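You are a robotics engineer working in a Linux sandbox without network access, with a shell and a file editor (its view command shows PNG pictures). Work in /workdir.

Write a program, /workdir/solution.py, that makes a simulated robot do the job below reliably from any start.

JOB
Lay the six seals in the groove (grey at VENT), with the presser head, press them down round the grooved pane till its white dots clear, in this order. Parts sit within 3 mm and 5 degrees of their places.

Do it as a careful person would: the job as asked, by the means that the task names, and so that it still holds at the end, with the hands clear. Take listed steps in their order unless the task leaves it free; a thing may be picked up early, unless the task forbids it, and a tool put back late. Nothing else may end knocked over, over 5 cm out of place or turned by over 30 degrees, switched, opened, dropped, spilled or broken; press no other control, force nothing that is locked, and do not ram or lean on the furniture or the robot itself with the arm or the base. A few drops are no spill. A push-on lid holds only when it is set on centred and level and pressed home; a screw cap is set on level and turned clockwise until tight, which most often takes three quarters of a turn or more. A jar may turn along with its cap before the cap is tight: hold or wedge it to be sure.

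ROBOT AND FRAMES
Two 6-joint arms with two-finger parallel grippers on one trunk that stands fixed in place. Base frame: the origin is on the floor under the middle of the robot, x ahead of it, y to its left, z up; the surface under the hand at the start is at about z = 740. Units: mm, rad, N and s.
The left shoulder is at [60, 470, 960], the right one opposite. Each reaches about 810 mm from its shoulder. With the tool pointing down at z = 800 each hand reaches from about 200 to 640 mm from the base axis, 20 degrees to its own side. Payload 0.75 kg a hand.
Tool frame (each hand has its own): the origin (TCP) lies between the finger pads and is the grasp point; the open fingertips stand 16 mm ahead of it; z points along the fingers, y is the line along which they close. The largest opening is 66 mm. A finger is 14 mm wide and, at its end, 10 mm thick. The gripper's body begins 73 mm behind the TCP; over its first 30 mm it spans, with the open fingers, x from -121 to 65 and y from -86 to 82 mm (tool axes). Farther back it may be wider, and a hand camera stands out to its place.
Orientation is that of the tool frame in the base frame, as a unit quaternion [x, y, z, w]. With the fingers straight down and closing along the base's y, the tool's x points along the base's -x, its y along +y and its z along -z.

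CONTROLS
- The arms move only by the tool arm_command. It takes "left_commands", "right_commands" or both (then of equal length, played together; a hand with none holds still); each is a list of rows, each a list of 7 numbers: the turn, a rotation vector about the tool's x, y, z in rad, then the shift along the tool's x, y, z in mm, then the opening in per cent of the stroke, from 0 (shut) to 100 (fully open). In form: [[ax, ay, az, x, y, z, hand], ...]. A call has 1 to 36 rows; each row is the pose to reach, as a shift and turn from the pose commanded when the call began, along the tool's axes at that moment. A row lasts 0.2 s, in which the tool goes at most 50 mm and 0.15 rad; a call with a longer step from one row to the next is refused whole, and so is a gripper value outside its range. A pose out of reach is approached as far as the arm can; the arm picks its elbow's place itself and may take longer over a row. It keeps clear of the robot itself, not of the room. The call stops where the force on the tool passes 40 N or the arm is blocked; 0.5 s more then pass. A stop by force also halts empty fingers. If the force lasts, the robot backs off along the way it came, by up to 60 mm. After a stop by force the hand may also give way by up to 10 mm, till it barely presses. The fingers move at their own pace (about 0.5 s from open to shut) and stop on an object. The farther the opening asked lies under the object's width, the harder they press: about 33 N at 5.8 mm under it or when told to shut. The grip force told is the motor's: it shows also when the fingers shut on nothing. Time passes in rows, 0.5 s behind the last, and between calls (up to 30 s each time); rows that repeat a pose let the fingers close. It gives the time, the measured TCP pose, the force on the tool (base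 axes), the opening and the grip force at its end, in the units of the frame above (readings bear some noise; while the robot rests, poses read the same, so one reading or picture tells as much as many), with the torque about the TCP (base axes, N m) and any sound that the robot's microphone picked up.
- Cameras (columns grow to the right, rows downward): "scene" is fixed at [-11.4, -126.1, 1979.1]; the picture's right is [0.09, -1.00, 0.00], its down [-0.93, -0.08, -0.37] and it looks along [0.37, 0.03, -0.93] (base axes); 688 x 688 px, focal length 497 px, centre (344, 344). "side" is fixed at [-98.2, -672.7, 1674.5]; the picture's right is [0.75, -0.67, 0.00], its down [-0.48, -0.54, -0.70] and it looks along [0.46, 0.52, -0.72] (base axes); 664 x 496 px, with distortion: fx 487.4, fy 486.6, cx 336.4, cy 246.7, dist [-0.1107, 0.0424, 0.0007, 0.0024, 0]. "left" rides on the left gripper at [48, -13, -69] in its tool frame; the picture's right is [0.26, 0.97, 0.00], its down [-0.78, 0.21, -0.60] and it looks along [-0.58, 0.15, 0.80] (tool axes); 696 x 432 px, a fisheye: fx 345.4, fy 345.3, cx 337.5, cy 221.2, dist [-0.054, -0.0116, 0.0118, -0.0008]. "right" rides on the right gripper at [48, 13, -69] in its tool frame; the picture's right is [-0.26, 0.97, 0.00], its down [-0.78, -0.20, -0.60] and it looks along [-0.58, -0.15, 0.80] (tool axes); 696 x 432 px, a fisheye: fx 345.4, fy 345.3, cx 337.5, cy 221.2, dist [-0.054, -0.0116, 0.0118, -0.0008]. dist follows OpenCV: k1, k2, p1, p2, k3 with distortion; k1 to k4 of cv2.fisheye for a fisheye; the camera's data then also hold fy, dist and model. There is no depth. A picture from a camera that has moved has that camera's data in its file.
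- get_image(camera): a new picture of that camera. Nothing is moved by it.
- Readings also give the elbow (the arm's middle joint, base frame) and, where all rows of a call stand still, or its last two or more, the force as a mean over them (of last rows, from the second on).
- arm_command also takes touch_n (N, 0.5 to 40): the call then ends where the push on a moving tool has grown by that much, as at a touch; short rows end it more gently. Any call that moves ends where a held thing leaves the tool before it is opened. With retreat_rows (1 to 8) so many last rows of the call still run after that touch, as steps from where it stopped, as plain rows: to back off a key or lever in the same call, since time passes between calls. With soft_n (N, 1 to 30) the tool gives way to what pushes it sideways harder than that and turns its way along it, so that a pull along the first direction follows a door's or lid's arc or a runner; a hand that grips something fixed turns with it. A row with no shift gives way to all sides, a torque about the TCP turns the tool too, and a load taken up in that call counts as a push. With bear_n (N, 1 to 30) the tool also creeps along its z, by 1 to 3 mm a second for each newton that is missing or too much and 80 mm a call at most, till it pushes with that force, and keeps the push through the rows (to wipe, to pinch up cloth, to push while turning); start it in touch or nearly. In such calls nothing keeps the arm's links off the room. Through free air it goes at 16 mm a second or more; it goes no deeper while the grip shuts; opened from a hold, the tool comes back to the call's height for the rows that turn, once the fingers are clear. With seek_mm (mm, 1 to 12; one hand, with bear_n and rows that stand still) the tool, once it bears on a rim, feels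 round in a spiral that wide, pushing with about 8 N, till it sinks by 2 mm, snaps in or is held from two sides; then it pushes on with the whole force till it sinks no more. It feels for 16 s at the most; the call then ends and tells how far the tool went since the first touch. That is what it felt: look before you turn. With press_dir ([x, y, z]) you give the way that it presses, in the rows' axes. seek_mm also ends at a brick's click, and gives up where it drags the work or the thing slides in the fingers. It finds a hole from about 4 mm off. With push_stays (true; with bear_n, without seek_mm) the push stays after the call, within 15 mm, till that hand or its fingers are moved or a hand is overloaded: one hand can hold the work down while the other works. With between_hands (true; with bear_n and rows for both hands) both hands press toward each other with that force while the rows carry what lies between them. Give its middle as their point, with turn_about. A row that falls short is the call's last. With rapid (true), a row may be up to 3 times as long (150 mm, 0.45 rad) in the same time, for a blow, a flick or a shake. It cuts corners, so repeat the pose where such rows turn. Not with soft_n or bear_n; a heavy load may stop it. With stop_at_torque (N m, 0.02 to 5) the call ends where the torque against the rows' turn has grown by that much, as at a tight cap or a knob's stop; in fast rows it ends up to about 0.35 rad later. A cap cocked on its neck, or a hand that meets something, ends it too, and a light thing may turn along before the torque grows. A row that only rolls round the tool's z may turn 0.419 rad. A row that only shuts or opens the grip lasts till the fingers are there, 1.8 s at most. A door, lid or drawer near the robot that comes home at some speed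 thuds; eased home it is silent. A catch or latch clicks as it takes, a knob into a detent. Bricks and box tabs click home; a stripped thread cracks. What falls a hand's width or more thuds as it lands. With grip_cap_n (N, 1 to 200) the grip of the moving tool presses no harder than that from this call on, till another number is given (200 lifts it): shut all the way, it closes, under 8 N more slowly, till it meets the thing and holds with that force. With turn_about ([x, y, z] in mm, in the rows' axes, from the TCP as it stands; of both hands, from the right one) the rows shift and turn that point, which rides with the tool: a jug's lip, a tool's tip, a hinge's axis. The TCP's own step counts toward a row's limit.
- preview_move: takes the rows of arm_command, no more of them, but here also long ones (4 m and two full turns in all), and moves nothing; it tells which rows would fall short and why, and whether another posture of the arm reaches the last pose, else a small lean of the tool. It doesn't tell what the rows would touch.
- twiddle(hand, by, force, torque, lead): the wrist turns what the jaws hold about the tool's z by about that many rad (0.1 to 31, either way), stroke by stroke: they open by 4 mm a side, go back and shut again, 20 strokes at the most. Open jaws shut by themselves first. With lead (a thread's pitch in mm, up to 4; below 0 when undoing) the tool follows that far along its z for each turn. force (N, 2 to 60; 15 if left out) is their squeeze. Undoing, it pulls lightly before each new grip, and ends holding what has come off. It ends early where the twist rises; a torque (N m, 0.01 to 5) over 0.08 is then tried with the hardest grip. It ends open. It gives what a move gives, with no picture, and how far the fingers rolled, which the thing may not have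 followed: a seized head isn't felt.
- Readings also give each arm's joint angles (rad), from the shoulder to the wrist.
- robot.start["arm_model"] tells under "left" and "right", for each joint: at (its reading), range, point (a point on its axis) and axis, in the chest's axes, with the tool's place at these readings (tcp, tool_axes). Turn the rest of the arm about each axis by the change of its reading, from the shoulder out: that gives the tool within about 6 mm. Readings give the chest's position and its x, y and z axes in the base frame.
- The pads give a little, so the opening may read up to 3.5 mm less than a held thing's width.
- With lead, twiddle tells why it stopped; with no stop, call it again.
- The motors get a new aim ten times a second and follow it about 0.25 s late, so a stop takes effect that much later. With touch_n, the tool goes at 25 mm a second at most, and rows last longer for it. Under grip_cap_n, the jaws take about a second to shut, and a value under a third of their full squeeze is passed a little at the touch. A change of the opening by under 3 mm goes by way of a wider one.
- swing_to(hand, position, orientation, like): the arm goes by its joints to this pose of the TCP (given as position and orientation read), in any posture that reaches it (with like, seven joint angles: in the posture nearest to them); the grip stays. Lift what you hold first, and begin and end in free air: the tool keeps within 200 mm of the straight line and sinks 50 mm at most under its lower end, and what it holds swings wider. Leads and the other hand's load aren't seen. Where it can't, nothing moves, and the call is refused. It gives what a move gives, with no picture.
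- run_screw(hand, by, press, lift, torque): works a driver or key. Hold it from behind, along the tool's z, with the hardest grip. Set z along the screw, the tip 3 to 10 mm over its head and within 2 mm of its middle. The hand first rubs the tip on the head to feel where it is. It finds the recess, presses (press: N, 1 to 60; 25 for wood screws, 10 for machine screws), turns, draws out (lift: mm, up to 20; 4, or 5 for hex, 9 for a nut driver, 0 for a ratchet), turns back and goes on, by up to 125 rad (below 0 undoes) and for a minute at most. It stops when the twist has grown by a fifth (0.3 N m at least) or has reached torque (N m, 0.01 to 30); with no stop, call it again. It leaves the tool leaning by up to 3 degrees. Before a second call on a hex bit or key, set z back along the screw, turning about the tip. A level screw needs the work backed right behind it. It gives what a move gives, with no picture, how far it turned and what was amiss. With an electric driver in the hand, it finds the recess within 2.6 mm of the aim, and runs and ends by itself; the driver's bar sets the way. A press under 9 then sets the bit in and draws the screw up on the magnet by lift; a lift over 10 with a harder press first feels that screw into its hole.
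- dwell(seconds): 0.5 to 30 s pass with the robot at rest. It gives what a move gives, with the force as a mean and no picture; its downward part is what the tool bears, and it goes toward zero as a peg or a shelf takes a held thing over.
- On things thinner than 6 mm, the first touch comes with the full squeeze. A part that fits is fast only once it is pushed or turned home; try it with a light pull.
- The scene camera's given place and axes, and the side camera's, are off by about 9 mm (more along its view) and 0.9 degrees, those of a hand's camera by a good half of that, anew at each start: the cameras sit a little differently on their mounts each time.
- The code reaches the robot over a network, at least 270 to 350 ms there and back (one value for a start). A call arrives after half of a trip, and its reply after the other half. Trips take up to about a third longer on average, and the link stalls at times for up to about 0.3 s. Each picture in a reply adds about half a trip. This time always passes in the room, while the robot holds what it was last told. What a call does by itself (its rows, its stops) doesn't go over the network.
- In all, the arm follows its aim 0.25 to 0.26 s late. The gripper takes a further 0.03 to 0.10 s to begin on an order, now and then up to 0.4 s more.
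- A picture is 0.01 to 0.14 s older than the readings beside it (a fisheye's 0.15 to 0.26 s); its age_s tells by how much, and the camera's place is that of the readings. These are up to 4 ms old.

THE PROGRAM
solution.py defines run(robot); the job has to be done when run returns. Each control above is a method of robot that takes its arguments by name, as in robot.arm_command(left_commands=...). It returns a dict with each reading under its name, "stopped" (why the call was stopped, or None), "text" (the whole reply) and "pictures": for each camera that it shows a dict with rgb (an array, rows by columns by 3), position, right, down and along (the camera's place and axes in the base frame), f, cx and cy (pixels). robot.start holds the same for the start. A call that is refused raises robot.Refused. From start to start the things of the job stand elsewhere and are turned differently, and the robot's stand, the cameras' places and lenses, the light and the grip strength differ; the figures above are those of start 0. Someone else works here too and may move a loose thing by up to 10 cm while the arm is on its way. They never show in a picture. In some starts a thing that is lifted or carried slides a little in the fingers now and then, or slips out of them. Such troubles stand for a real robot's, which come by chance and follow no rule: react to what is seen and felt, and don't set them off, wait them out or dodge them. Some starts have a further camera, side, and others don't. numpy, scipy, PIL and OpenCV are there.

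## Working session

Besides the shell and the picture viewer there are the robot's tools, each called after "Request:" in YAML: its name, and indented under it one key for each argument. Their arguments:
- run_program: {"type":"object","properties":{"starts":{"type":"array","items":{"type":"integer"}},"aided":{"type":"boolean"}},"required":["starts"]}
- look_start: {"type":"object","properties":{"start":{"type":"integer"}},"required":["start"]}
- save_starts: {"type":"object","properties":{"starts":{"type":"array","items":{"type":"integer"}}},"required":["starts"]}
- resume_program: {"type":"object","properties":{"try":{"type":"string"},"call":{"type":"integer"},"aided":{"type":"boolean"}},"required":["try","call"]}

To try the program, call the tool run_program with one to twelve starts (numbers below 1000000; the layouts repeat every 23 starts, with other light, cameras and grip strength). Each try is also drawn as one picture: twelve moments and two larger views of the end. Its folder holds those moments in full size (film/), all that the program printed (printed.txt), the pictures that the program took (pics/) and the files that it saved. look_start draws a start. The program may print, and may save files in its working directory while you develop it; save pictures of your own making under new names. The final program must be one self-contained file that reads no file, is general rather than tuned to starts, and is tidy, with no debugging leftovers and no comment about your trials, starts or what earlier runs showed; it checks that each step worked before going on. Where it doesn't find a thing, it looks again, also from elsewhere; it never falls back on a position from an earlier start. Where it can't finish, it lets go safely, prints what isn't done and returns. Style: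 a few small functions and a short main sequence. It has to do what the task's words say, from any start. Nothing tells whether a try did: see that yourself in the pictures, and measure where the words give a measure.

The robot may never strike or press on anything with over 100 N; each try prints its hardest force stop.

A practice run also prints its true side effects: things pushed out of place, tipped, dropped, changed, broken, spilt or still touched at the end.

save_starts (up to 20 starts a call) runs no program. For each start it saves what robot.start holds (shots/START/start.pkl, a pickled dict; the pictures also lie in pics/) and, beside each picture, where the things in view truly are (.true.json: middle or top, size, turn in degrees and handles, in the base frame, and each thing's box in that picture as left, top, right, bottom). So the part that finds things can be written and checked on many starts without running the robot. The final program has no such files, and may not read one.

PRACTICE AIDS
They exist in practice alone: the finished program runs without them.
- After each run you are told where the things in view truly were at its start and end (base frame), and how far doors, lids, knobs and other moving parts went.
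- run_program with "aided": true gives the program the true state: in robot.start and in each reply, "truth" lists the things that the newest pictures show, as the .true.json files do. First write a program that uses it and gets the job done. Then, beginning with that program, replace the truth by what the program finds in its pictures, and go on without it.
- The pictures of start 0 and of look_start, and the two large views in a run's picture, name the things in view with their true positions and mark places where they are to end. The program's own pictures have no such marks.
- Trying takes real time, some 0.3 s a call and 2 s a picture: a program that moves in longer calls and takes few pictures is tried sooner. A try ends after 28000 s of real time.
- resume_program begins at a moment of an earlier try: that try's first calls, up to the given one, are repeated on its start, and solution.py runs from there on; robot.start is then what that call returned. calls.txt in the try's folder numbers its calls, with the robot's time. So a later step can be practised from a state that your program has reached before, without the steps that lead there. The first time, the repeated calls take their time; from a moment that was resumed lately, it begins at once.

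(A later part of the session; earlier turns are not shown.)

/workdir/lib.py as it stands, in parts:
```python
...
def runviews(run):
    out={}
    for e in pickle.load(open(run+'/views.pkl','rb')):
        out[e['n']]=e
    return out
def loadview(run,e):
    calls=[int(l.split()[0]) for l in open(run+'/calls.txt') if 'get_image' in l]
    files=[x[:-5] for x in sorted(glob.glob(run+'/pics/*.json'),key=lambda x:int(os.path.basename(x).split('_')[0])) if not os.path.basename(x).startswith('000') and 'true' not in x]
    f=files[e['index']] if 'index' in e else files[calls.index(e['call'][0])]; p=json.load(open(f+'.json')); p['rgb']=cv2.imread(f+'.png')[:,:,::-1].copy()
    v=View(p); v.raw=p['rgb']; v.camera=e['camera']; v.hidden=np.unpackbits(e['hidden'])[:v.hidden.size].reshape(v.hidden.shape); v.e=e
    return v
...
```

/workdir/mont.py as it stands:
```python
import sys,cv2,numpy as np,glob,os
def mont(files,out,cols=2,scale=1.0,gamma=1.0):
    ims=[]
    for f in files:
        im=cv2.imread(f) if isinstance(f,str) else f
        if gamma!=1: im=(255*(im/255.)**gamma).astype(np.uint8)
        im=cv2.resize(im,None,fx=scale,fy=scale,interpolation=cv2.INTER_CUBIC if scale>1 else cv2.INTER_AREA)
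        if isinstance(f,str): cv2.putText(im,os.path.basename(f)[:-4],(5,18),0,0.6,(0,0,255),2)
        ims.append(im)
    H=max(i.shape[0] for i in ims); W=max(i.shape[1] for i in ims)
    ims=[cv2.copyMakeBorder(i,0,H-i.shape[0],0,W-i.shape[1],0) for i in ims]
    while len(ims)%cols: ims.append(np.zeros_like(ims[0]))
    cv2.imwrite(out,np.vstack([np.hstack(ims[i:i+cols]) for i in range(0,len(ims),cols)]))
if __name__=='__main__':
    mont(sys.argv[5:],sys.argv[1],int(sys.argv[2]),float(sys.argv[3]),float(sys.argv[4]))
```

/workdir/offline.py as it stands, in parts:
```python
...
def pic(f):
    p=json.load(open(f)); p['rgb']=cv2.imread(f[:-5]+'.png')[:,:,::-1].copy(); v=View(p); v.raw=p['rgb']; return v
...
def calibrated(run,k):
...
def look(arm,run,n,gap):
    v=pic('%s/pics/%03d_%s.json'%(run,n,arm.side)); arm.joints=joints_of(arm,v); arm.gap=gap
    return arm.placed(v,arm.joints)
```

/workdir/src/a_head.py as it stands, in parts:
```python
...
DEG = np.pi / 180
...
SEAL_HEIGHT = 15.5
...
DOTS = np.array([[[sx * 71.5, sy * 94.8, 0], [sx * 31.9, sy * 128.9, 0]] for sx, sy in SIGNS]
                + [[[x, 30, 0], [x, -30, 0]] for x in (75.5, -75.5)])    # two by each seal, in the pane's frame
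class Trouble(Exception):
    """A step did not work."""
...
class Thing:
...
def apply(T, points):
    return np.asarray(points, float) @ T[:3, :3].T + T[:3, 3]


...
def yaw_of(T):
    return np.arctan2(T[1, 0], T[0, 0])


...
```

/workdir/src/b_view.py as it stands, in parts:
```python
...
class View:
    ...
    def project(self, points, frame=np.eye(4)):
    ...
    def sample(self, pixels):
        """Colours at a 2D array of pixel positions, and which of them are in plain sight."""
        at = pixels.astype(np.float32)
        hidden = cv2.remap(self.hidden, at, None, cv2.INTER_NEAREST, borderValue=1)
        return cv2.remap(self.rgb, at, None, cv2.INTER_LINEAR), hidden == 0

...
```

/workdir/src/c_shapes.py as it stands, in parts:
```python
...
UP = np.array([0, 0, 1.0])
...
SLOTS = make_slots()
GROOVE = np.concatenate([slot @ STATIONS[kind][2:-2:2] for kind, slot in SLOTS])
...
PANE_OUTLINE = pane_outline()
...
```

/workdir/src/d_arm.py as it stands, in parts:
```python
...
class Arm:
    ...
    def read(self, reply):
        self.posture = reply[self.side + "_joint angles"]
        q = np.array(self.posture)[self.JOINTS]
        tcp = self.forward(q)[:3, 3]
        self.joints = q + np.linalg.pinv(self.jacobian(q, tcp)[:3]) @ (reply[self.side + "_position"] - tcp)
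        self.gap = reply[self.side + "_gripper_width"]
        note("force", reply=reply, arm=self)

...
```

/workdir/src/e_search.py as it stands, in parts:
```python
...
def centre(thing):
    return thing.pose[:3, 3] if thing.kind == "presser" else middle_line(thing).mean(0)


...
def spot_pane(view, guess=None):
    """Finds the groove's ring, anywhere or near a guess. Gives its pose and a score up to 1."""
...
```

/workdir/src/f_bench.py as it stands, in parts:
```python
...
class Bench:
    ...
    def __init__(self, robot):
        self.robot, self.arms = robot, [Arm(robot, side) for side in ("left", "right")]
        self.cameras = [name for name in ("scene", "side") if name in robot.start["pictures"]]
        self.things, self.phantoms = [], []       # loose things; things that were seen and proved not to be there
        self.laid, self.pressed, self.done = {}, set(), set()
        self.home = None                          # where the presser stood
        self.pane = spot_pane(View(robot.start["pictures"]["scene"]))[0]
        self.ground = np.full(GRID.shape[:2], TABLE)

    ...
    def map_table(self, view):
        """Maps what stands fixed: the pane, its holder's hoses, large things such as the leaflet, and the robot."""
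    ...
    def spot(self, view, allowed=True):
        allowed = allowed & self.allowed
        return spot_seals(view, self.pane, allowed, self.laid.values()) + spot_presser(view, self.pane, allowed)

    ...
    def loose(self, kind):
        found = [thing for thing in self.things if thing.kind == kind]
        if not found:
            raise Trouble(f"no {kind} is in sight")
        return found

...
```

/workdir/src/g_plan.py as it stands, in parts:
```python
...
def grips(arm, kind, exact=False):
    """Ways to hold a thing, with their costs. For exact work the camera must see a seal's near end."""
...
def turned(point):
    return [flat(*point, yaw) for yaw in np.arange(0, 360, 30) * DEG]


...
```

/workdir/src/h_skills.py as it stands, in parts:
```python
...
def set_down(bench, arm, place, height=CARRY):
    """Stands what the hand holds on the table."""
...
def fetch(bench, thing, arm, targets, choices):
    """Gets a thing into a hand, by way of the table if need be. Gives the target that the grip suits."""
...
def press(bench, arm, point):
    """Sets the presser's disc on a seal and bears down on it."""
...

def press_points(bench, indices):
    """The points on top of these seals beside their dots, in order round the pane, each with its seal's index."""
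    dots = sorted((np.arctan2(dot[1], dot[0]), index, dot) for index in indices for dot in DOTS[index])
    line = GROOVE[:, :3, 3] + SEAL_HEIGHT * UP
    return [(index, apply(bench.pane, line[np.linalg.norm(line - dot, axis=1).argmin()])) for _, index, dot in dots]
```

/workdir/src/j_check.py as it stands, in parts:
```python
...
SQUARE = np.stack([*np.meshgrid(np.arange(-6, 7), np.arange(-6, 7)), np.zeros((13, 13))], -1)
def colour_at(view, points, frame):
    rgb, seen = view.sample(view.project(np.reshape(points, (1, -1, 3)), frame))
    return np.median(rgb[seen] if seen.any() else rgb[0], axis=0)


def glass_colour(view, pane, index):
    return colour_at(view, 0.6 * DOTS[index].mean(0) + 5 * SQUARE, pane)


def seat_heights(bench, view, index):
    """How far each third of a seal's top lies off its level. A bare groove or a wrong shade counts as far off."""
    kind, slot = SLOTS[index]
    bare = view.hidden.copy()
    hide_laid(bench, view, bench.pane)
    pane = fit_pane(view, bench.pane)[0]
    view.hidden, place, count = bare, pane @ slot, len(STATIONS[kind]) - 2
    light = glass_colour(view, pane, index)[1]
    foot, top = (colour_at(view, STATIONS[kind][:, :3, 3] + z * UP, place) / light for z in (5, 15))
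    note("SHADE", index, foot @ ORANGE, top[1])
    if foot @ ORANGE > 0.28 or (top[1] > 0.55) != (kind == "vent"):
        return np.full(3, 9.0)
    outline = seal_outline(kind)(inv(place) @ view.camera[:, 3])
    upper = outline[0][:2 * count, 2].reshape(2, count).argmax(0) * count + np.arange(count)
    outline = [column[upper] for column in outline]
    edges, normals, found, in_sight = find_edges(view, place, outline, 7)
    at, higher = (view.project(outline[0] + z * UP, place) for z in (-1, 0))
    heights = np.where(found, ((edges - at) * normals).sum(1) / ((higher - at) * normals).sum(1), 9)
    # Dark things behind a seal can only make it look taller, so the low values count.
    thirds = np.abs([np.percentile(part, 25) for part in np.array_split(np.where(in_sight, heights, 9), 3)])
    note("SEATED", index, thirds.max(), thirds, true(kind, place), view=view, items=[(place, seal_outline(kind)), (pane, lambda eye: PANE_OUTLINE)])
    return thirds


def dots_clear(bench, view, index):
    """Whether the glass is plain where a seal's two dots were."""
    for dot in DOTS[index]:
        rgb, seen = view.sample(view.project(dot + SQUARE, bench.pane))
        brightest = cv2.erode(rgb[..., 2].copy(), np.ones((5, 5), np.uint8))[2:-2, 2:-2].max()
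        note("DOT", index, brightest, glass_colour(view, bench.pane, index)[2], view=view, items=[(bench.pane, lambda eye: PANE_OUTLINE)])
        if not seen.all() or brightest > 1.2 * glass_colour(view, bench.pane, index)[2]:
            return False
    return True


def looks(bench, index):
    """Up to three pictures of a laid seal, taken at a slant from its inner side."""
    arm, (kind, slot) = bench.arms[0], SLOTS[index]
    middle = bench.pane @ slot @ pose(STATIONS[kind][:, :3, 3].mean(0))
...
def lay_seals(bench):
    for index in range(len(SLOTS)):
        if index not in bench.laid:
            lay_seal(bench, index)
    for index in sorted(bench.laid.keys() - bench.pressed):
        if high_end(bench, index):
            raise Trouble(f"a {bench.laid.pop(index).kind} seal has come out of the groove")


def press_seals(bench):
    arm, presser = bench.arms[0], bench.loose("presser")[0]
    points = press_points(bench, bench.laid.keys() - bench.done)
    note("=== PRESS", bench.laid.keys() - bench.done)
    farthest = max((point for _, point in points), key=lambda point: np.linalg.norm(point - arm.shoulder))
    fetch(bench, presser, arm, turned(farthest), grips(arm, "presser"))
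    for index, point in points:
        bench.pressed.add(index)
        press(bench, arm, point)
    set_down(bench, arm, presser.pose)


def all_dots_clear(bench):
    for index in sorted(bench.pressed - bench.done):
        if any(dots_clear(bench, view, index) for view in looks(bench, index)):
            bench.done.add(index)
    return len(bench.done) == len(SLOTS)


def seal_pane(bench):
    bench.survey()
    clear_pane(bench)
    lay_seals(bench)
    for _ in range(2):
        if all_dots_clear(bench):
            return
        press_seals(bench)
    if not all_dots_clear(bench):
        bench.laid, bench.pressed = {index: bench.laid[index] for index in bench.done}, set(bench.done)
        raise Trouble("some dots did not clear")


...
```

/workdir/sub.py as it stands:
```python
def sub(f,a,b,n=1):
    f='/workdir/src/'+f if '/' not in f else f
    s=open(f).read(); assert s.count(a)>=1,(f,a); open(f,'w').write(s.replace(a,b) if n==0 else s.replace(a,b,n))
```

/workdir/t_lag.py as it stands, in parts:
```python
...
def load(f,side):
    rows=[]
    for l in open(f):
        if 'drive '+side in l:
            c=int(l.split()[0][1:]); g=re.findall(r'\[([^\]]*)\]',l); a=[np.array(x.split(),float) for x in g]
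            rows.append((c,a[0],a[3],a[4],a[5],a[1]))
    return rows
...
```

View /workdir/v/a.png

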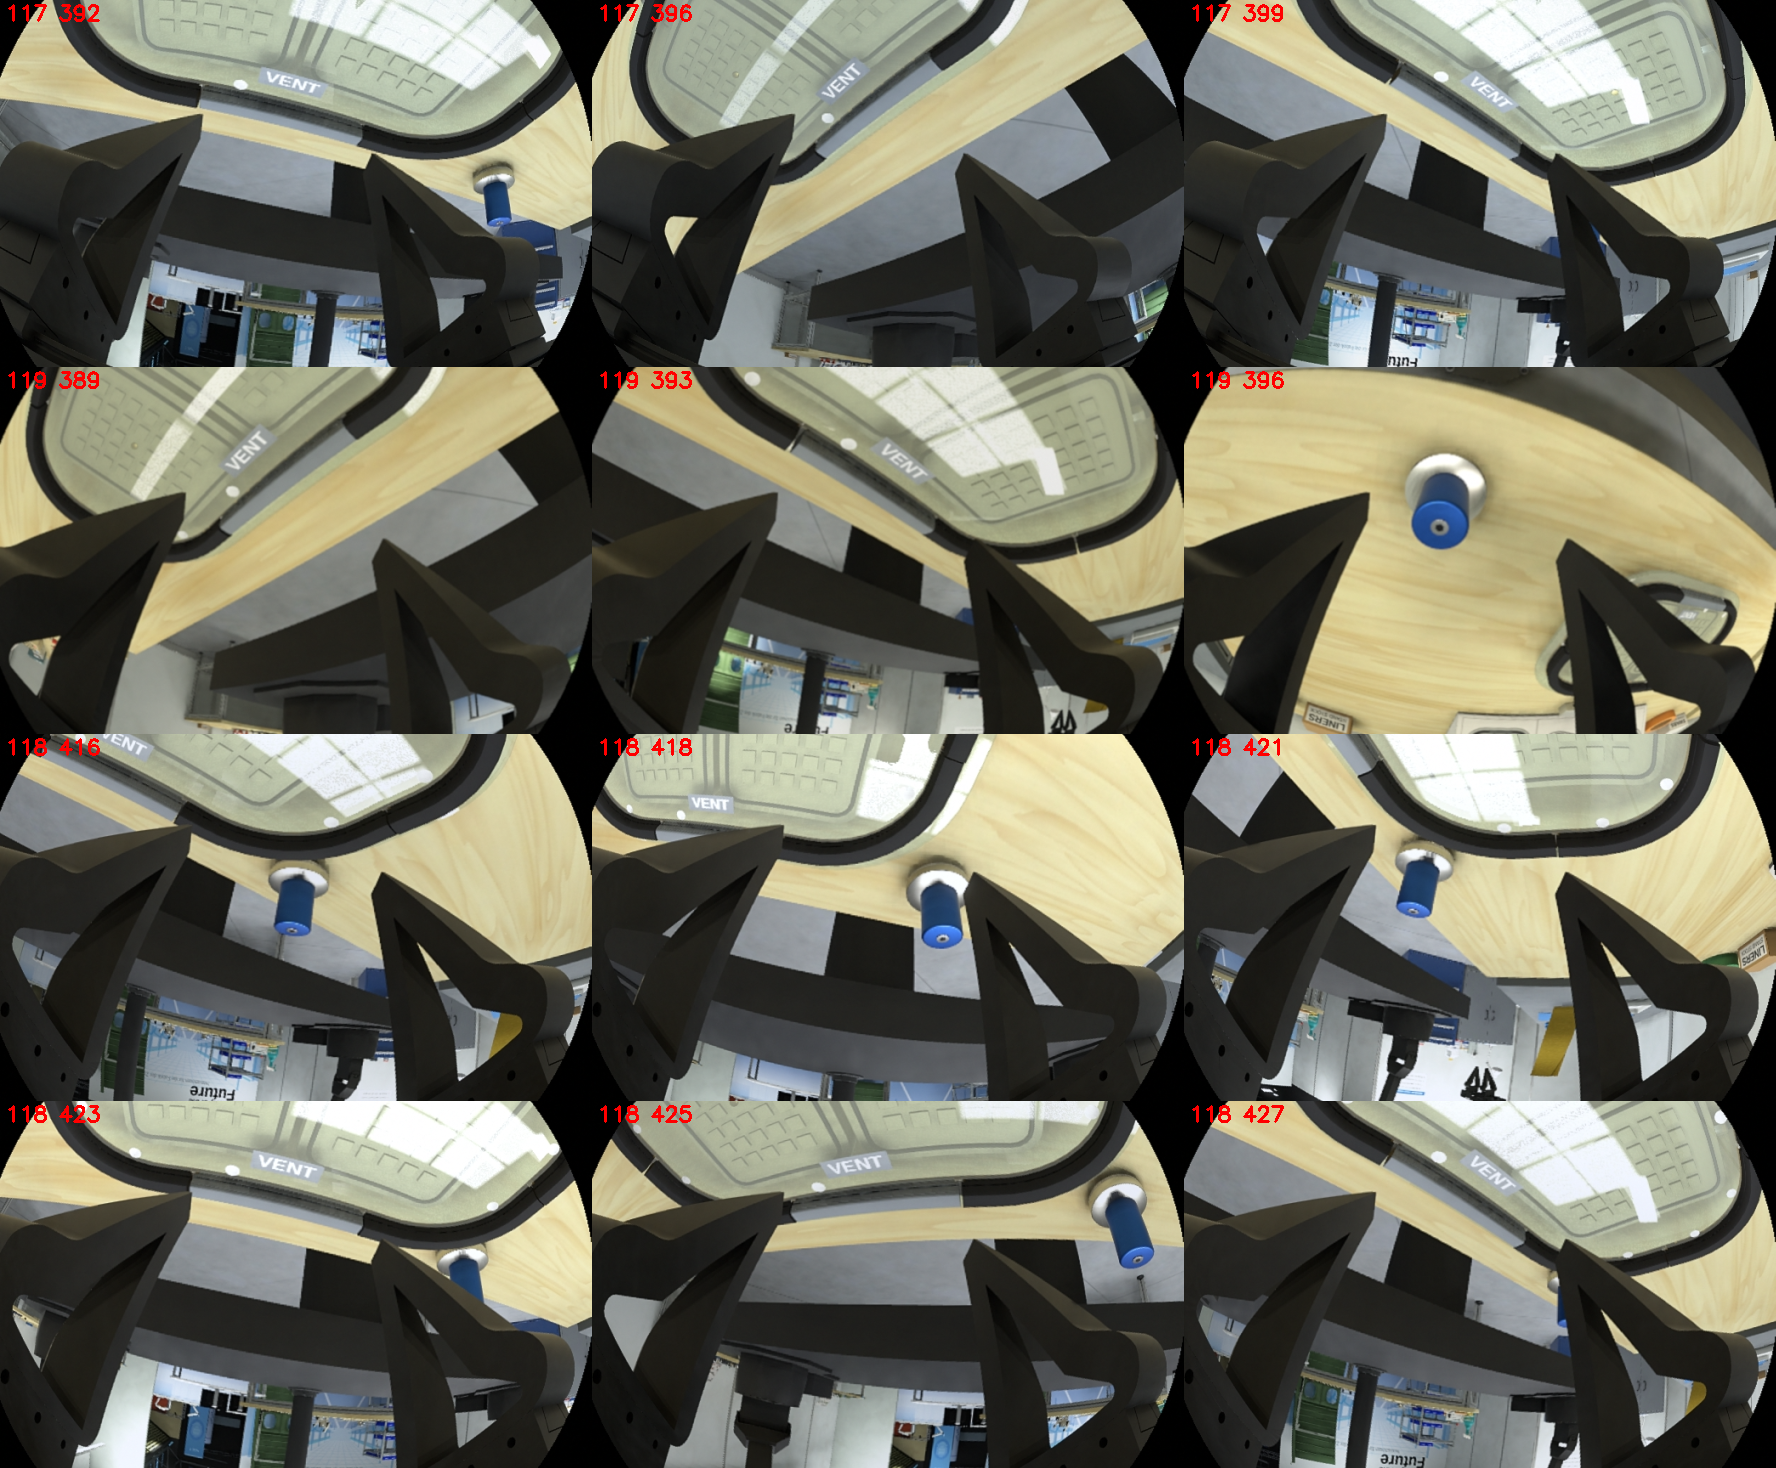

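```bash
cd /workdir && cat > t_dots2.py <<'E'
from lib import *
import re
GL=np.stack([*np.meshgrid(np.arange(-75,76,5),np.arange(-115,116,5)),np.zeros((47,31))],-1)
rows=[]
for run in sorted(glob.glob('runs/0[345]*')):
    if not os.path.exists(run+'/views.pkl') or int(run[5:8])<33: continue
    E=runviews(run); L=open(run+'/out.txt').read().split('\n'); npress=0; pane=None; last=None; slid=False
    pn=[E[n]['items'][0][0] for n in E if E[n]['tag']=='DOT']
    if not pn: continue
    pane=pn[0]
    for l in L:
        if ' PRESS [' in l: npress+=1
        if 'TROUBLE' in l and npress: slid=True
        m=re.search(r'\[v(\d+)\] (SEATED|DOT) (\d)',l)
        if not m: continue
        n,tag,idx=int(m.group(1)),m.group(2),int(m.group(3))
        if tag=='DOT' and last==E[n]['index']: continue
        last=E[n]['index']
        lab='dot' if npress==0 else ('none' if not slid and tag=='DOT' else '?')
        try: v=loadview(run,E[n])
        except Exception as x: continue
        rgb,seen=v.sample(v.project(GL,pane)); g=rgb[...,2][seen]
        near=np.linalg.norm(GL-DOTS[idx].mean(0),axis=-1)<90
        gn=rgb[...,2][seen&near]
        for k,dot in enumerate(DOTS[idx]):
            r,s=v.sample(v.project(dot+SQUARE,pane))
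            b=cv2.erode(r[...,2].copy(),np.ones((5,5),np.uint8))[2:-2,2:-2].max()
            rows.append(dict(run=run,n=n,idx=idx,k=k,lab=lab,seen=s.all(),b=b,old=glass_colour(v,pane,idx)[2],g=np.percentile(g,[10,25,50]),gn=np.percentile(gn,[10,25,50]) if len(gn) else np.zeros(3),loc=np.percentile(r[...,2],[10,25,50])))
pickle.dump(rows,open('v/dots.pkl','wb'))
E
time python3 t_dots2.py; python3 - <<'E'
import pickle,numpy as np
np.set_printoptions(precision=2,suppress=True,linewidth=200)
R=[r for r in pickle.load(open('/workdir/v/dots.pkl','rb'))]
print(len(R),'unseen',sum(not r['seen'] for r in R)); R=[r for r in R if r['seen']]
for name,f in [('old',lambda r:r['old'])]+[(k+str(p),(lambda r,k=k,i=i:r[k][i])) for k in ('g','gn') for i,p in enumerate((10,25,50))]:
    d=np.array([r['b']/f(r) for r in R if r['lab']=='dot']); n=np.array([r['b']/f(r) for r in R if r['lab']=='none'])
    print(name,len(d),'dot',np.sort(d)[:6],np.percentile(d,[1,5,50]),'|',len(n),'none',np.percentile(n,[50,90,95,99]),np.sort(n)[-6:])
E
```

```text
2064 unseen 0
old 1328 dot [0.84 0.85 0.86 0.88 0.88 0.88] [0.99 1.13 1.38] | 468 none [0.94 1.   1.03 1.05] [1.05 1.05 1.06 1.06 1.06 1.18]
g10 1328 dot [1.15 1.15 1.17 1.17 1.18 1.18] [1.21 1.3  1.66] | 468 none [1.13 1.19 1.23 1.27] [1.27 1.28 1.28 1.28 1.28 1.35]
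g25 1328 dot [1.09 1.11 1.12 1.12 1.12 1.12] [1.17 1.24 1.53] | 468 none [1.04 1.11 1.17 1.2 ] [1.2  1.21 1.21 1.22 1.22 1.27]
g50 1328 dot [1.06 1.07 1.07 1.08 1.08 1.08] [1.1  1.18 1.42] | 468 none [0.97 1.03 1.09 1.12] [1.12 1.12 1.12 1.12 1.12 1.18]
gn10 1328 dot [1.15 1.15 1.17 1.17 1.18 1.18] [1.21 1.31 1.64] | 468 none [1.12 1.18 1.23 1.27] [1.27 1.27 1.27 1.27 1.28 1.35]
gn25 1328 dot [1.1  1.11 1.12 1.12 1.12 1.13] [1.17 1.25 1.52] | 468 none [1.03 1.09 1.16 1.18] [1.18 1.18 1.19 1.19 1.2  1.26]
gn50 1328 dot [1.06 1.06 1.07 1.07 1.07 1.08] [1.11 1.17 1.41] | 468 none [0.97 1.02 1.08 1.1 ] [1.1  1.1  1.1  1.11 1.11 1.18]
real	0m17.865s
user	0m15.140s
sys	0m2.168s
```

```bash
cd /workdir && python3 - <<'E'
s=open('t_dots2.py').read()
s=s.replace("rows.append(dict(","P=v.sample(v.project(dot+BIG,pane))\n            rows.append(dict(P=P[0].astype(np.float16),S=P[1],G=rgb[seen][:, :].astype(np.float16),")
s=s.replace("rows=[]","BIG=np.stack([*np.meshgrid(np.arange(-20,21),np.arange(-20,21)),np.zeros((41,41))],-1)\nrows=[]")
open('t_dots2.py','w').write(s)
E
python3 t_dots2.py; python3 - <<'E'
import pickle,numpy as np,cv2
from mont import mont
R=pickle.load(open('/workdir/v/dots.pkl','rb'))
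f=lambda r:r['b']/r['g'][1]
d=sorted([r for r in R if r['lab']=='dot'],key=f)[:60]; n=sorted([r for r in R if r['lab']=='none'],key=f)[::-1][:36]
ims=[]
for r in d+n:
    im=cv2.resize(r['P'].astype(np.float32).clip(0,255).astype(np.uint8)[:,:,::-1],None,fx=3,fy=3,interpolation=cv2.INTER_CUBIC); cv2.putText(im,'%s %.2f'%(r['lab'][0],f(r)),(2,12),0,0.45,(0,0,255),1); ims.append(im)
mont(ims,'v/a.png',12)
E
```

```text
(no output)
```

View /workdir/v/a.png

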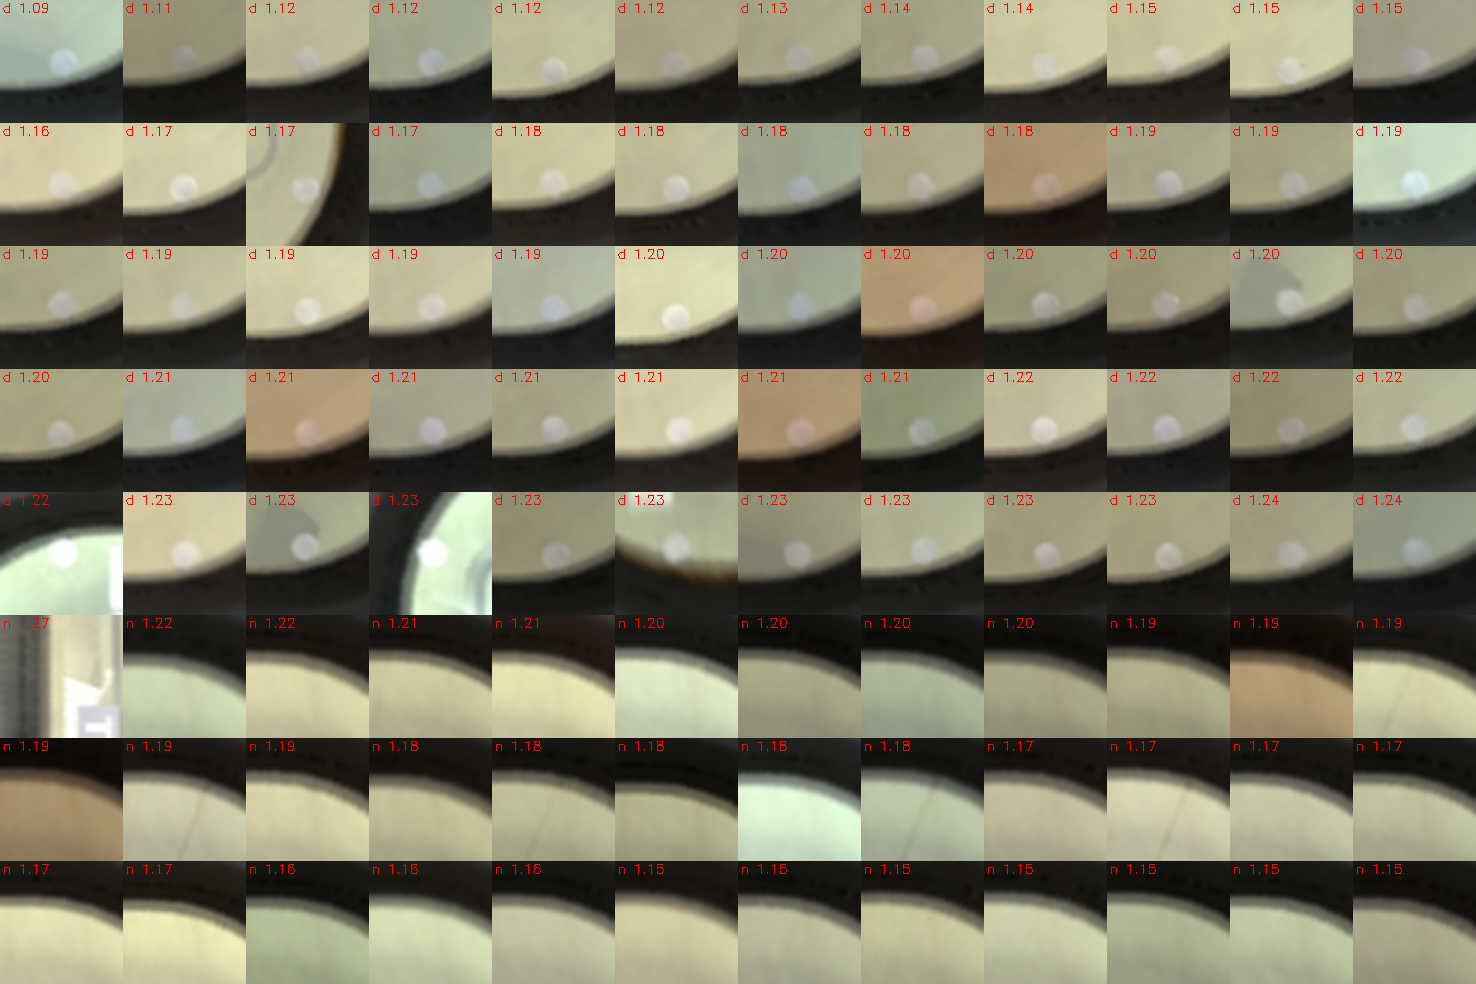

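```bash
cd /workdir && cat > t_dots3.py <<'E'
import pickle,numpy as np,cv2
from mont import mont
np.set_printoptions(precision=3,suppress=True,linewidth=200)
R=pickle.load(open('/workdir/v/dots.pkl','rb'))
def stat(r,p=25,w=6,e=5,mix=0):
    G=r['G'].astype(np.float32); P=r['P'].astype(np.float32)[20-w:21+w,20-w:21+w]
    base=lambda c:(1-mix)*c[...,1]+mix*c[...,0]
    k=np.percentile(G[:,2]/(base(G)+1),p)
    x=(P[...,2]-k*base(P))/np.median(G[:,1])
    h=e//2
    return cv2.erode(x.astype(np.float32),np.ones((e,e),np.uint8))[h:-h,h:-h].max()
if __name__=='__main__':
  for p in (10,25,50):
   for w,e,mix in ((6,5,0),(5,5,0),(5,3,0),(6,5,0.5)):
    d=np.array([stat(r,p,w,e,mix) for r in R if r['lab']=='dot']); n=np.array([stat(r,p,w,e,mix) for r in R if r['lab']=='none'])
    print(p,w,e,mix,'dot',np.sort(d)[:6],np.percentile(d,[1,5,50]),'| none',np.percentile(n,[50,90,99]),np.sort(n)[-6:])
E
python3 t_dots3.py
```

```text
10 6 5 0 dot [0.109 0.111 0.112 0.116 0.116 0.117] [0.123 0.136 0.19 ] | none [0.007 0.026 0.033] [0.033 0.033 0.034 0.034 0.048 0.119]
10 5 5 0 dot [0.109 0.111 0.112 0.116 0.116 0.117] [0.123 0.136 0.19 ] | none [0.004 0.023 0.031] [0.031 0.031 0.031 0.031 0.032 0.06 ]
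10 5 3 0 dot [0.125 0.125 0.126 0.127 0.128 0.128] [0.133 0.148 0.204] | none [0.012 0.03  0.051] [0.047 0.06  0.081 0.086 0.117 0.172]
10 6 5 0.5 dot [0.082 0.083 0.09  0.091 0.091 0.092] [0.105 0.129 0.185] | none [0.007 0.027 0.035] [0.035 0.036 0.036 0.037 0.047 0.123]
25 6 5 0 dot [0.102 0.104 0.105 0.108 0.109 0.11 ] [0.115 0.127 0.175] | none [-0.003  0.016  0.025] [0.025 0.026 0.026 0.026 0.033 0.102]
25 5 5 0 dot [0.102 0.104 0.105 0.108 0.109 0.11 ] [0.115 0.127 0.175] | none [-0.008  0.013  0.022] [0.022 0.022 0.022 0.022 0.024 0.043]
25 5 3 0 dot [0.117 0.117 0.118 0.119 0.122 0.122] [0.126 0.14  0.189] | none [0.003 0.021 0.036] [0.033 0.042 0.064 0.068 0.099 0.154]
25 6 5 0.5 dot [0.073 0.073 0.074 0.074 0.075 0.075] [0.09  0.118 0.168] | none [-0.006  0.014  0.023] [0.023 0.024 0.024 0.025 0.029 0.103]
50 6 5 0 dot [0.031 0.036 0.081 0.081 0.096 0.098] [0.108 0.12  0.162] | none [-0.012  0.008  0.018] [0.018 0.018 0.018 0.018 0.019 0.084]
50 5 5 0 dot [0.031 0.036 0.081 0.081 0.096 0.098] [0.108 0.12  0.162] | none [-0.018  0.006  0.015] [0.015 0.015 0.015 0.015 0.016 0.026]
50 5 3 0 dot [0.041 0.044 0.082 0.083 0.101 0.102] [0.118 0.131 0.177] | none [-0.005  0.013  0.023] [0.022 0.025 0.044 0.045 0.078 0.136]
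50 6 5 0.5 dot [0.023 0.028 0.031 0.032 0.056 0.057] [0.072 0.11  0.153] | none [-0.018  0.006  0.015] [0.015 0.016 0.016 0.016 0.017 0.081]
```

```bash
cd /workdir && python3 - <<'E'
from sub import sub
sub('j_check.py','''def dots_clear(bench, view, index):
    """Whether the glass is plain where a seal's two dots were."""
    for dot in DOTS[index]:
        rgb, seen = view.sample(view.project(dot + SQUARE, bench.pane))
        brightest = cv2.erode(rgb[..., 2].copy(), np.ones((5, 5), np.uint8))[2:-2, 2:-2].max()
        note("DOT", index, brightest, glass_colour(view, bench.pane, index)[2], view=view, items=[(bench.pane, lambda eye: PANE_OUTLINE)])
        if not seen.all() or brightest > 1.2 * glass_colour(view, bench.pane, index)[2]:
            return False
    return True
''','''def dots_clear(bench, view, index):
    """Whether the glass has its green tint where a seal's two dots were. Glare is white too, and counts as a dot."""
    rgb, seen = view.sample(view.project(SQUARE * [12, 19, 0], bench.pane))
    _, green, blue = rgb[seen].T
    for dot in DOTS[index]:
        rgb, seen = view.sample(view.project(dot + SQUARE, bench.pane))
        if not seen.all():
            return False
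        whiteness = (rgb[..., 2] - np.percentile(blue / (green + 1), 10) * rgb[..., 1]) / np.median(green)
        note("DOT", index, cv2.erode(whiteness, np.ones((5, 5), np.uint8))[2:-2, 2:-2].max(), view=view, items=[(bench.pane, lambda eye: PANE_OUTLINE)])
        if cv2.erode(whiteness, np.ones((5, 5), np.uint8))[2:-2, 2:-2].max() > 0.07:
            return False
    return True
''')
sub('j_check.py','''def glass_colour(view, pane, index):
    return colour_at(view, 0.6 * DOTS[index].mean(0) + 5 * SQUARE, pane)


''','')
sub('j_check.py','''    light = glass_colour(view, pane, index)[1]
''','''    light = colour_at(view, 0.6 * DOTS[index].mean(0) + 5 * SQUARE, pane)[1]
''')
sub('j_check.py','''    for index in sorted(bench.laid.keys() - bench.pressed):
''','''    for index in sorted(bench.laid.keys() - {index for index, _ in bench.pressed}):
''')
sub('j_check.py','''    arm, presser = bench.arms[0], bench.loose("presser")[0]
    points = press_points(bench, bench.laid.keys() - bench.done)
    note("=== PRESS", bench.laid.keys() - bench.done)
    farthest = max((point for _, point in points), key=lambda point: np.linalg.norm(point - arm.shoulder))
    fetch(bench, presser, arm, turned(farthest), grips(arm, "presser"))
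    for index, point in points:
        bench.pressed.add(index)
        press(bench, arm, point)
    set_down(bench, arm, presser.pose)


def all_dots_clear(bench):
    for index in sorted(bench.pressed - bench.done):
        if any(dots_clear(bench, view, index) for view in looks(bench, index)):
            bench.done.add(index)
    return len(bench.done) == len(SLOTS)
''','''    arm, points = bench.arms[0], press_points(bench)
    note("=== PRESS", list(points))
    if not points:
        return
    presser = bench.loose("presser")[0]
    farthest = max(points.values(), key=lambda point: np.linalg.norm(point - arm.shoulder))
    fetch(bench, presser, arm, turned(farthest), grips(arm, "presser"))
    for dot, point in points.items():
        press(bench, arm, point)
        bench.pressed.add(dot)
    set_down(bench, arm, presser.pose)


def all_dots_clear(bench):
    """Looks at the dots. Where one still shows, its seal counts as not pressed."""
    for index in sorted(bench.laid.keys() - bench.done):
        if any(dots_clear(bench, view, index) for view in looks(bench, index)):
            bench.done.add(index)
        else:
            bench.pressed -= {(index, 0), (index, 1)}
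    return len(bench.done) == len(SLOTS)
''')
sub('j_check.py','''        if all_dots_clear(bench):
            return
        press_seals(bench)
    if not all_dots_clear(bench):
        bench.laid, bench.pressed = {index: bench.laid[index] for index in bench.done}, set(bench.done)
        raise Trouble("some dots did not clear")
''','''        press_seals(bench)
        if all_dots_clear(bench):
            return
    bench.laid = {index: bench.laid[index] for index in bench.done}
    raise Trouble("some dots did not clear")
''')
sub('h_skills.py','''def press_points(bench, indices):
    """The points on top of these seals beside their dots, in order round the pane, each with its seal's index."""
    dots = sorted((np.arctan2(dot[1], dot[0]), index, dot) for index in indices for dot in DOTS[index])
    line = GROOVE[:, :3, 3] + SEAL_HEIGHT * UP
    return [(index, apply(bench.pane, line[np.linalg.norm(line - dot, axis=1).argmin()])) for _, index, dot in dots]''','''def press_points(bench):
    """For each dot that is still to be pressed, in order round the pane, the point beside it on top of its seal."""
    dots = sorted(set(np.ndindex(DOTS.shape[:2])) - bench.pressed, key=lambda dot: np.arctan2(*DOTS[dot][1::-1]))
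    line = GROOVE[:, :3, 3] + SEAL_HEIGHT * UP
    return {dot: apply(bench.pane, line[np.linalg.norm(line - DOTS[dot], axis=1).argmin()]) for dot in dots}''')
sub('f_bench.py','''        self.laid, self.pressed, self.done = {}, set(), set()
''','''        self.laid = {}                            # the seals in the groove, by their slots
        self.pressed, self.done = set(), set()    # the dots that were pressed; the slots whose dots have cleared
''')
E
cat > t_dots4.py <<'E'
from lib import *
import re,types
vals={'dot':[],'none':[]}
def note(*a,**k):
    if a[0]=='DOT': cur.append(a[2])
import lib; lib.note=note
for run in sorted(glob.glob('runs/0[345]*')):
    if not os.path.exists(run+'/views.pkl') or int(run[5:8])<33: continue
    E=runviews(run); L=open(run+'/out.txt').read().split('\n'); npress=0; last=None; slid=False
    pn=[E[n]['items'][0][0] for n in E if E[n]['tag']=='DOT']
    if not pn: continue
    b=types.SimpleNamespace(pane=pn[0])
    for l in L:
        if ' PRESS [' in l: npress+=1
        if 'TROUBLE' in l and npress: slid=True
        m=re.search(r'\[v(\d+)\] (SEATED|DOT) (\d)',l)
        if not m: continue
        n,tag,idx=int(m.group(1)),m.group(2),int(m.group(3))
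        if tag=='DOT' and last==E[n]['index']: continue
        last=E[n]['index']; lab='dot' if npress==0 else ('none' if not slid and tag=='DOT' else '?')
        if lab=='?': continue
        cur=[]; ok=dots_clear(b,loadview(run,E[n]),idx); vals[lab].append((ok,max(cur)))
for k,v in vals.items(): x=np.sort([a[1] for a in v]); print(k,len(v),'clear',sum(a[0] for a in v),x[:5].round(3).tolist(),x[-5:].round(3).tolist())
b=types.SimpleNamespace(pane=np.eye(4),pressed={(0,1)}); print({k:v.round().tolist() for k,v in press_points(b).items()})
E
python3 t_dots4.py; grep -E "survey|PLAN corner|spot" runs/050_start121/out.txt | cut -c1-330 | head -20
```

```text
dot 664 clear 0 [0.12800000607967377, 0.13300000131130219, 0.1379999965429306, 0.13899999856948853, 0.13899999856948853] [0.23899999260902405, 0.2409999966621399, 0.24400000274181366, 0.24500000476837158, 0.24500000476837158]
none 234 clear 233 [-0.0020000000949949026, -0.0020000000949949026, -0.0010000000474974513, -0.0010000000474974513, -0.0] [0.035999998450279236, 0.03700000047683716, 0.04100000113248825, 0.04800000041723251, 0.11999999731779099]
{(5, 1): [-90.0, -30.0, 12.0], (3, 0): [-86.0, -98.0, 12.0], (3, 1): [-34.0, -144.0, 12.0], (1, 1): [37.0, -143.0, 12.0], (1, 0): [85.0, -101.0, 12.0], (4, 1): [90.0, -30.0, 12.0], (4, 0): [90.0, 30.0, 12.0], (0, 0): [86.0, 98.0, 12.0], (2, 1): [-37.0, 143.0, 12.0], (2, 0): [-85.0, 101.0, 12.0], (5, 0): [-90.0, 30.0, 12.0]}
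#35 t85  survey [('corner', [380.0, 33.0, 740.0]), ('corner', [603.0, 520.0, 740.0]), ('corner', [532.0, -31.0, 740.0]), ('straight', [435.0, -90.0, 740.0]), ('vent', [420.0, 597.0, 740.0]), ('corner', [463.0, 424.0, 740.0]), ('presser', [627.0, -105.0, 740.0])] {}
#38 t101  spot [('corner', array([377.,  27., 740.]))]
#38 t101  PLAN corner left 0.00 [-0.  0. 22.] lean 0.00 36.00 [523. 384. 766.]
#70 t161  spot [('corner', array([606., 520., 740.]))]
#70 t161  PLAN corner left 0.00 [-0.  0. 22.] lean 0.00 36.00 [522. 135. 766.]
#96 t207  spot [('corner', array([529., -31., 740.]))]
#96 t207  PLAN corner left 2.52 [-26.   5.  23.] lean 24.00 36.00 [384. 384. 766.]
#122 t263  spot [('corner', array([464., 430., 740.]))]
#122 t263  PLAN corner left 7.39 [-58.  29.  23.] lean 12.00 36.00 [459. 465. 740.]
#140 t298  spot [('corner', array([459., 478., 740.]))]
#140 t298  PLAN corner left 0.00 [-0.  0. 22.] lean 0.00 36.00 [383. 136. 766.]
#167 t352  spot [('straight', array([435., -93., 740.]))]
#187 t397  spot [('straight', array([315.,   3., 740.]))]
#214 t447  spot [('vent', array([423., 600., 740.]))]
#260 t562  spot [('presser', array([ 657., -111.,  740.]))]
#282 t611  spot [('presser', array([330.,   3., 740.]))]
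#390 t822  survey [('presser', [336.0, 3.0, 740.0])] {}
#393 t831  spot [('presser', array([342.,   6., 740.]))]
#411 t865  survey [('presser', [630.0, -108.0, 740.0])] {}
```

Request:
save_starts:
  starts: [121]

```text
shots/121: start.pkl, pics/000_scene.true.json, pics/000_right.true.json, pics/000_left.true.json, pics/000_side.true.json
```

```bash
cd /workdir && cat > t_121.py <<'E'
from offline import *
run='runs/049_start121'
b=calibrated(run,121)
b.laid={i:Thing('corner',b.pane@SLOTS[i][1]) for i in (0,1)}
def fixed(n):
    v=pic(glob.glob('%s/pics/%03d_*.json'%(run,n))[0]); v.camera[:2,3]+=b.pane[:2,3]-spot_pane(v,b.pane)[0][:2,3]; return v
b.map_table(fixed(45))
def sh(T): return [(t.kind,centre(t).round().tolist(),round(yaw_of(t.pose)/DEG)) for t in T]
if __name__=='__main__':
  for n in (46,143,144,168,169,193,194):
    print(n,sh(b.spot(fixed(n))))
  for side,ns in (('left',(147,150,152,154,156,172,174,177,179,181)),('right',(162,164,187,189,257))):
    arm=[a for a in b.arms if a.side==side][0]
    for n in ns: print(n,side,sh(b.spot(look(arm,run,n,66))))
E
python3 t_121.py
```

```text
pane [453.35 259.85 770.  ] -0.2745550480247017 10
46 [('corner', [380.0, 30.0, 740.0], 20), ('corner', [603.0, 520.0, 740.0], -112), ('corner', [532.0, -31.0, 740.0], -32), ('straight', [435.0, -90.0, 740.0], 8), ('vent', [420.0, 597.0, 740.0], 140), ('corner', [463.0, 424.0, 740.0], -4), ('presser', [630.0, -108.0, 740.0], 0)]
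143 [('straight', [435.0, -90.0, 740.0], 8), ('straight', [573.0, 12.0, 740.0], 104), ('vent', [420.0, 597.0, 740.0], 140), ('corner', [463.0, 424.0, 740.0], -4), ('presser', [630.0, -108.0, 740.0], 0)]
144 [('straight', [429.0, -93.0, 740.0], 8), ('straight', [573.0, -27.0, 740.0], 84), ('vent', [426.0, 603.0, 740.0], 140), ('straight', [792.0, -381.0, 740.0], 0), ('corner', [466.0, 424.0, 740.0], -4), ('presser', [624.0, -129.0, 740.0], 0)]
168 [('straight', [435.0, -90.0, 740.0], 8), ('straight', [573.0, 12.0, 740.0], 104), ('vent', [420.0, 597.0, 740.0], 140), ('corner', [463.0, 424.0, 740.0], -4), ('presser', [630.0, -108.0, 740.0], 0)]
169 [('corner', [570.0, 7.0, 740.0], 100), ('straight', [429.0, -93.0, 740.0], 8), ('vent', [426.0, 603.0, 740.0], 140), ('straight', [792.0, -381.0, 740.0], 0), ('corner', [466.0, 424.0, 740.0], -4), ('presser', [624.0, -129.0, 740.0], 0)]
193 [('straight', [435.0, -90.0, 740.0], 8), ('straight', [573.0, 12.0, 740.0], 104), ('vent', [420.0, 597.0, 740.0], 140), ('corner', [463.0, 424.0, 740.0], -4), ('presser', [630.0, -108.0, 740.0], 0)]
194 [('corner', [570.0, 7.0, 740.0], 100), ('straight', [432.0, -90.0, 740.0], 8), ('vent', [426.0, 603.0, 740.0], 140), ('straight', [792.0, -381.0, 740.0], 0), ('corner', [466.0, 424.0, 740.0], -4), ('presser', [624.0, -129.0, 740.0], 0)]
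147 left [('corner', [590.0, 9.0, 740.0], -64)]
150 left [('corner', [574.0, 375.0, 740.0], 116), ('corner', [564.0, 131.0, 740.0], 48), ('corner', [403.0, 632.0, 740.0], -96)]
152 left [('corner', [463.0, 421.0, 740.0], -4)]
154 left [('vent', [420.0, 597.0, 740.0], 140)]
156 left [('corner', [424.0, -107.0, 740.0], -148), ('corner', [482.0, 443.0, 740.0], -172), ('straight', [564.0, 30.0, 740.0], 72)]
172 left [('corner', [582.0, 12.0, 740.0], -76)]
174 left [('corner', [574.0, 375.0, 740.0], 116), ('corner', [574.0, 147.0, 740.0], 64), ('corner', [399.0, 612.0, 740.0], -76)]
177 left [('corner', [463.0, 421.0, 740.0], -4)]
179 left [('vent', [420.0, 600.0, 740.0], 140), ('corner', [383.0, 378.0, 740.0], -120)]
181 left [('corner', [428.0, -112.0, 740.0], -140), ('straight', [564.0, 30.0, 740.0], 72)]
162 right [('corner', [573.0, 31.0, 740.0], -72), ('straight', [432.0, -93.0, 740.0], 8)]
164 right [('straight', [429.0, -93.0, 740.0], 8), ('straight', [558.0, 30.0, 740.0], 88)]
187 right [('corner', [570.0, 67.0, 740.0], -100), ('straight', [429.0, -93.0, 740.0], 8)]
189 right [('straight', [429.0, -90.0, 740.0], 12), ('straight', [558.0, 33.0, 740.0], 88)]
257 right [('corner', [574.0, 42.0, 740.0], -92), ('straight', [435.0, -93.0, 740.0], 12), ('presser', [651.0, -114.0, 740.0], 0)]
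```

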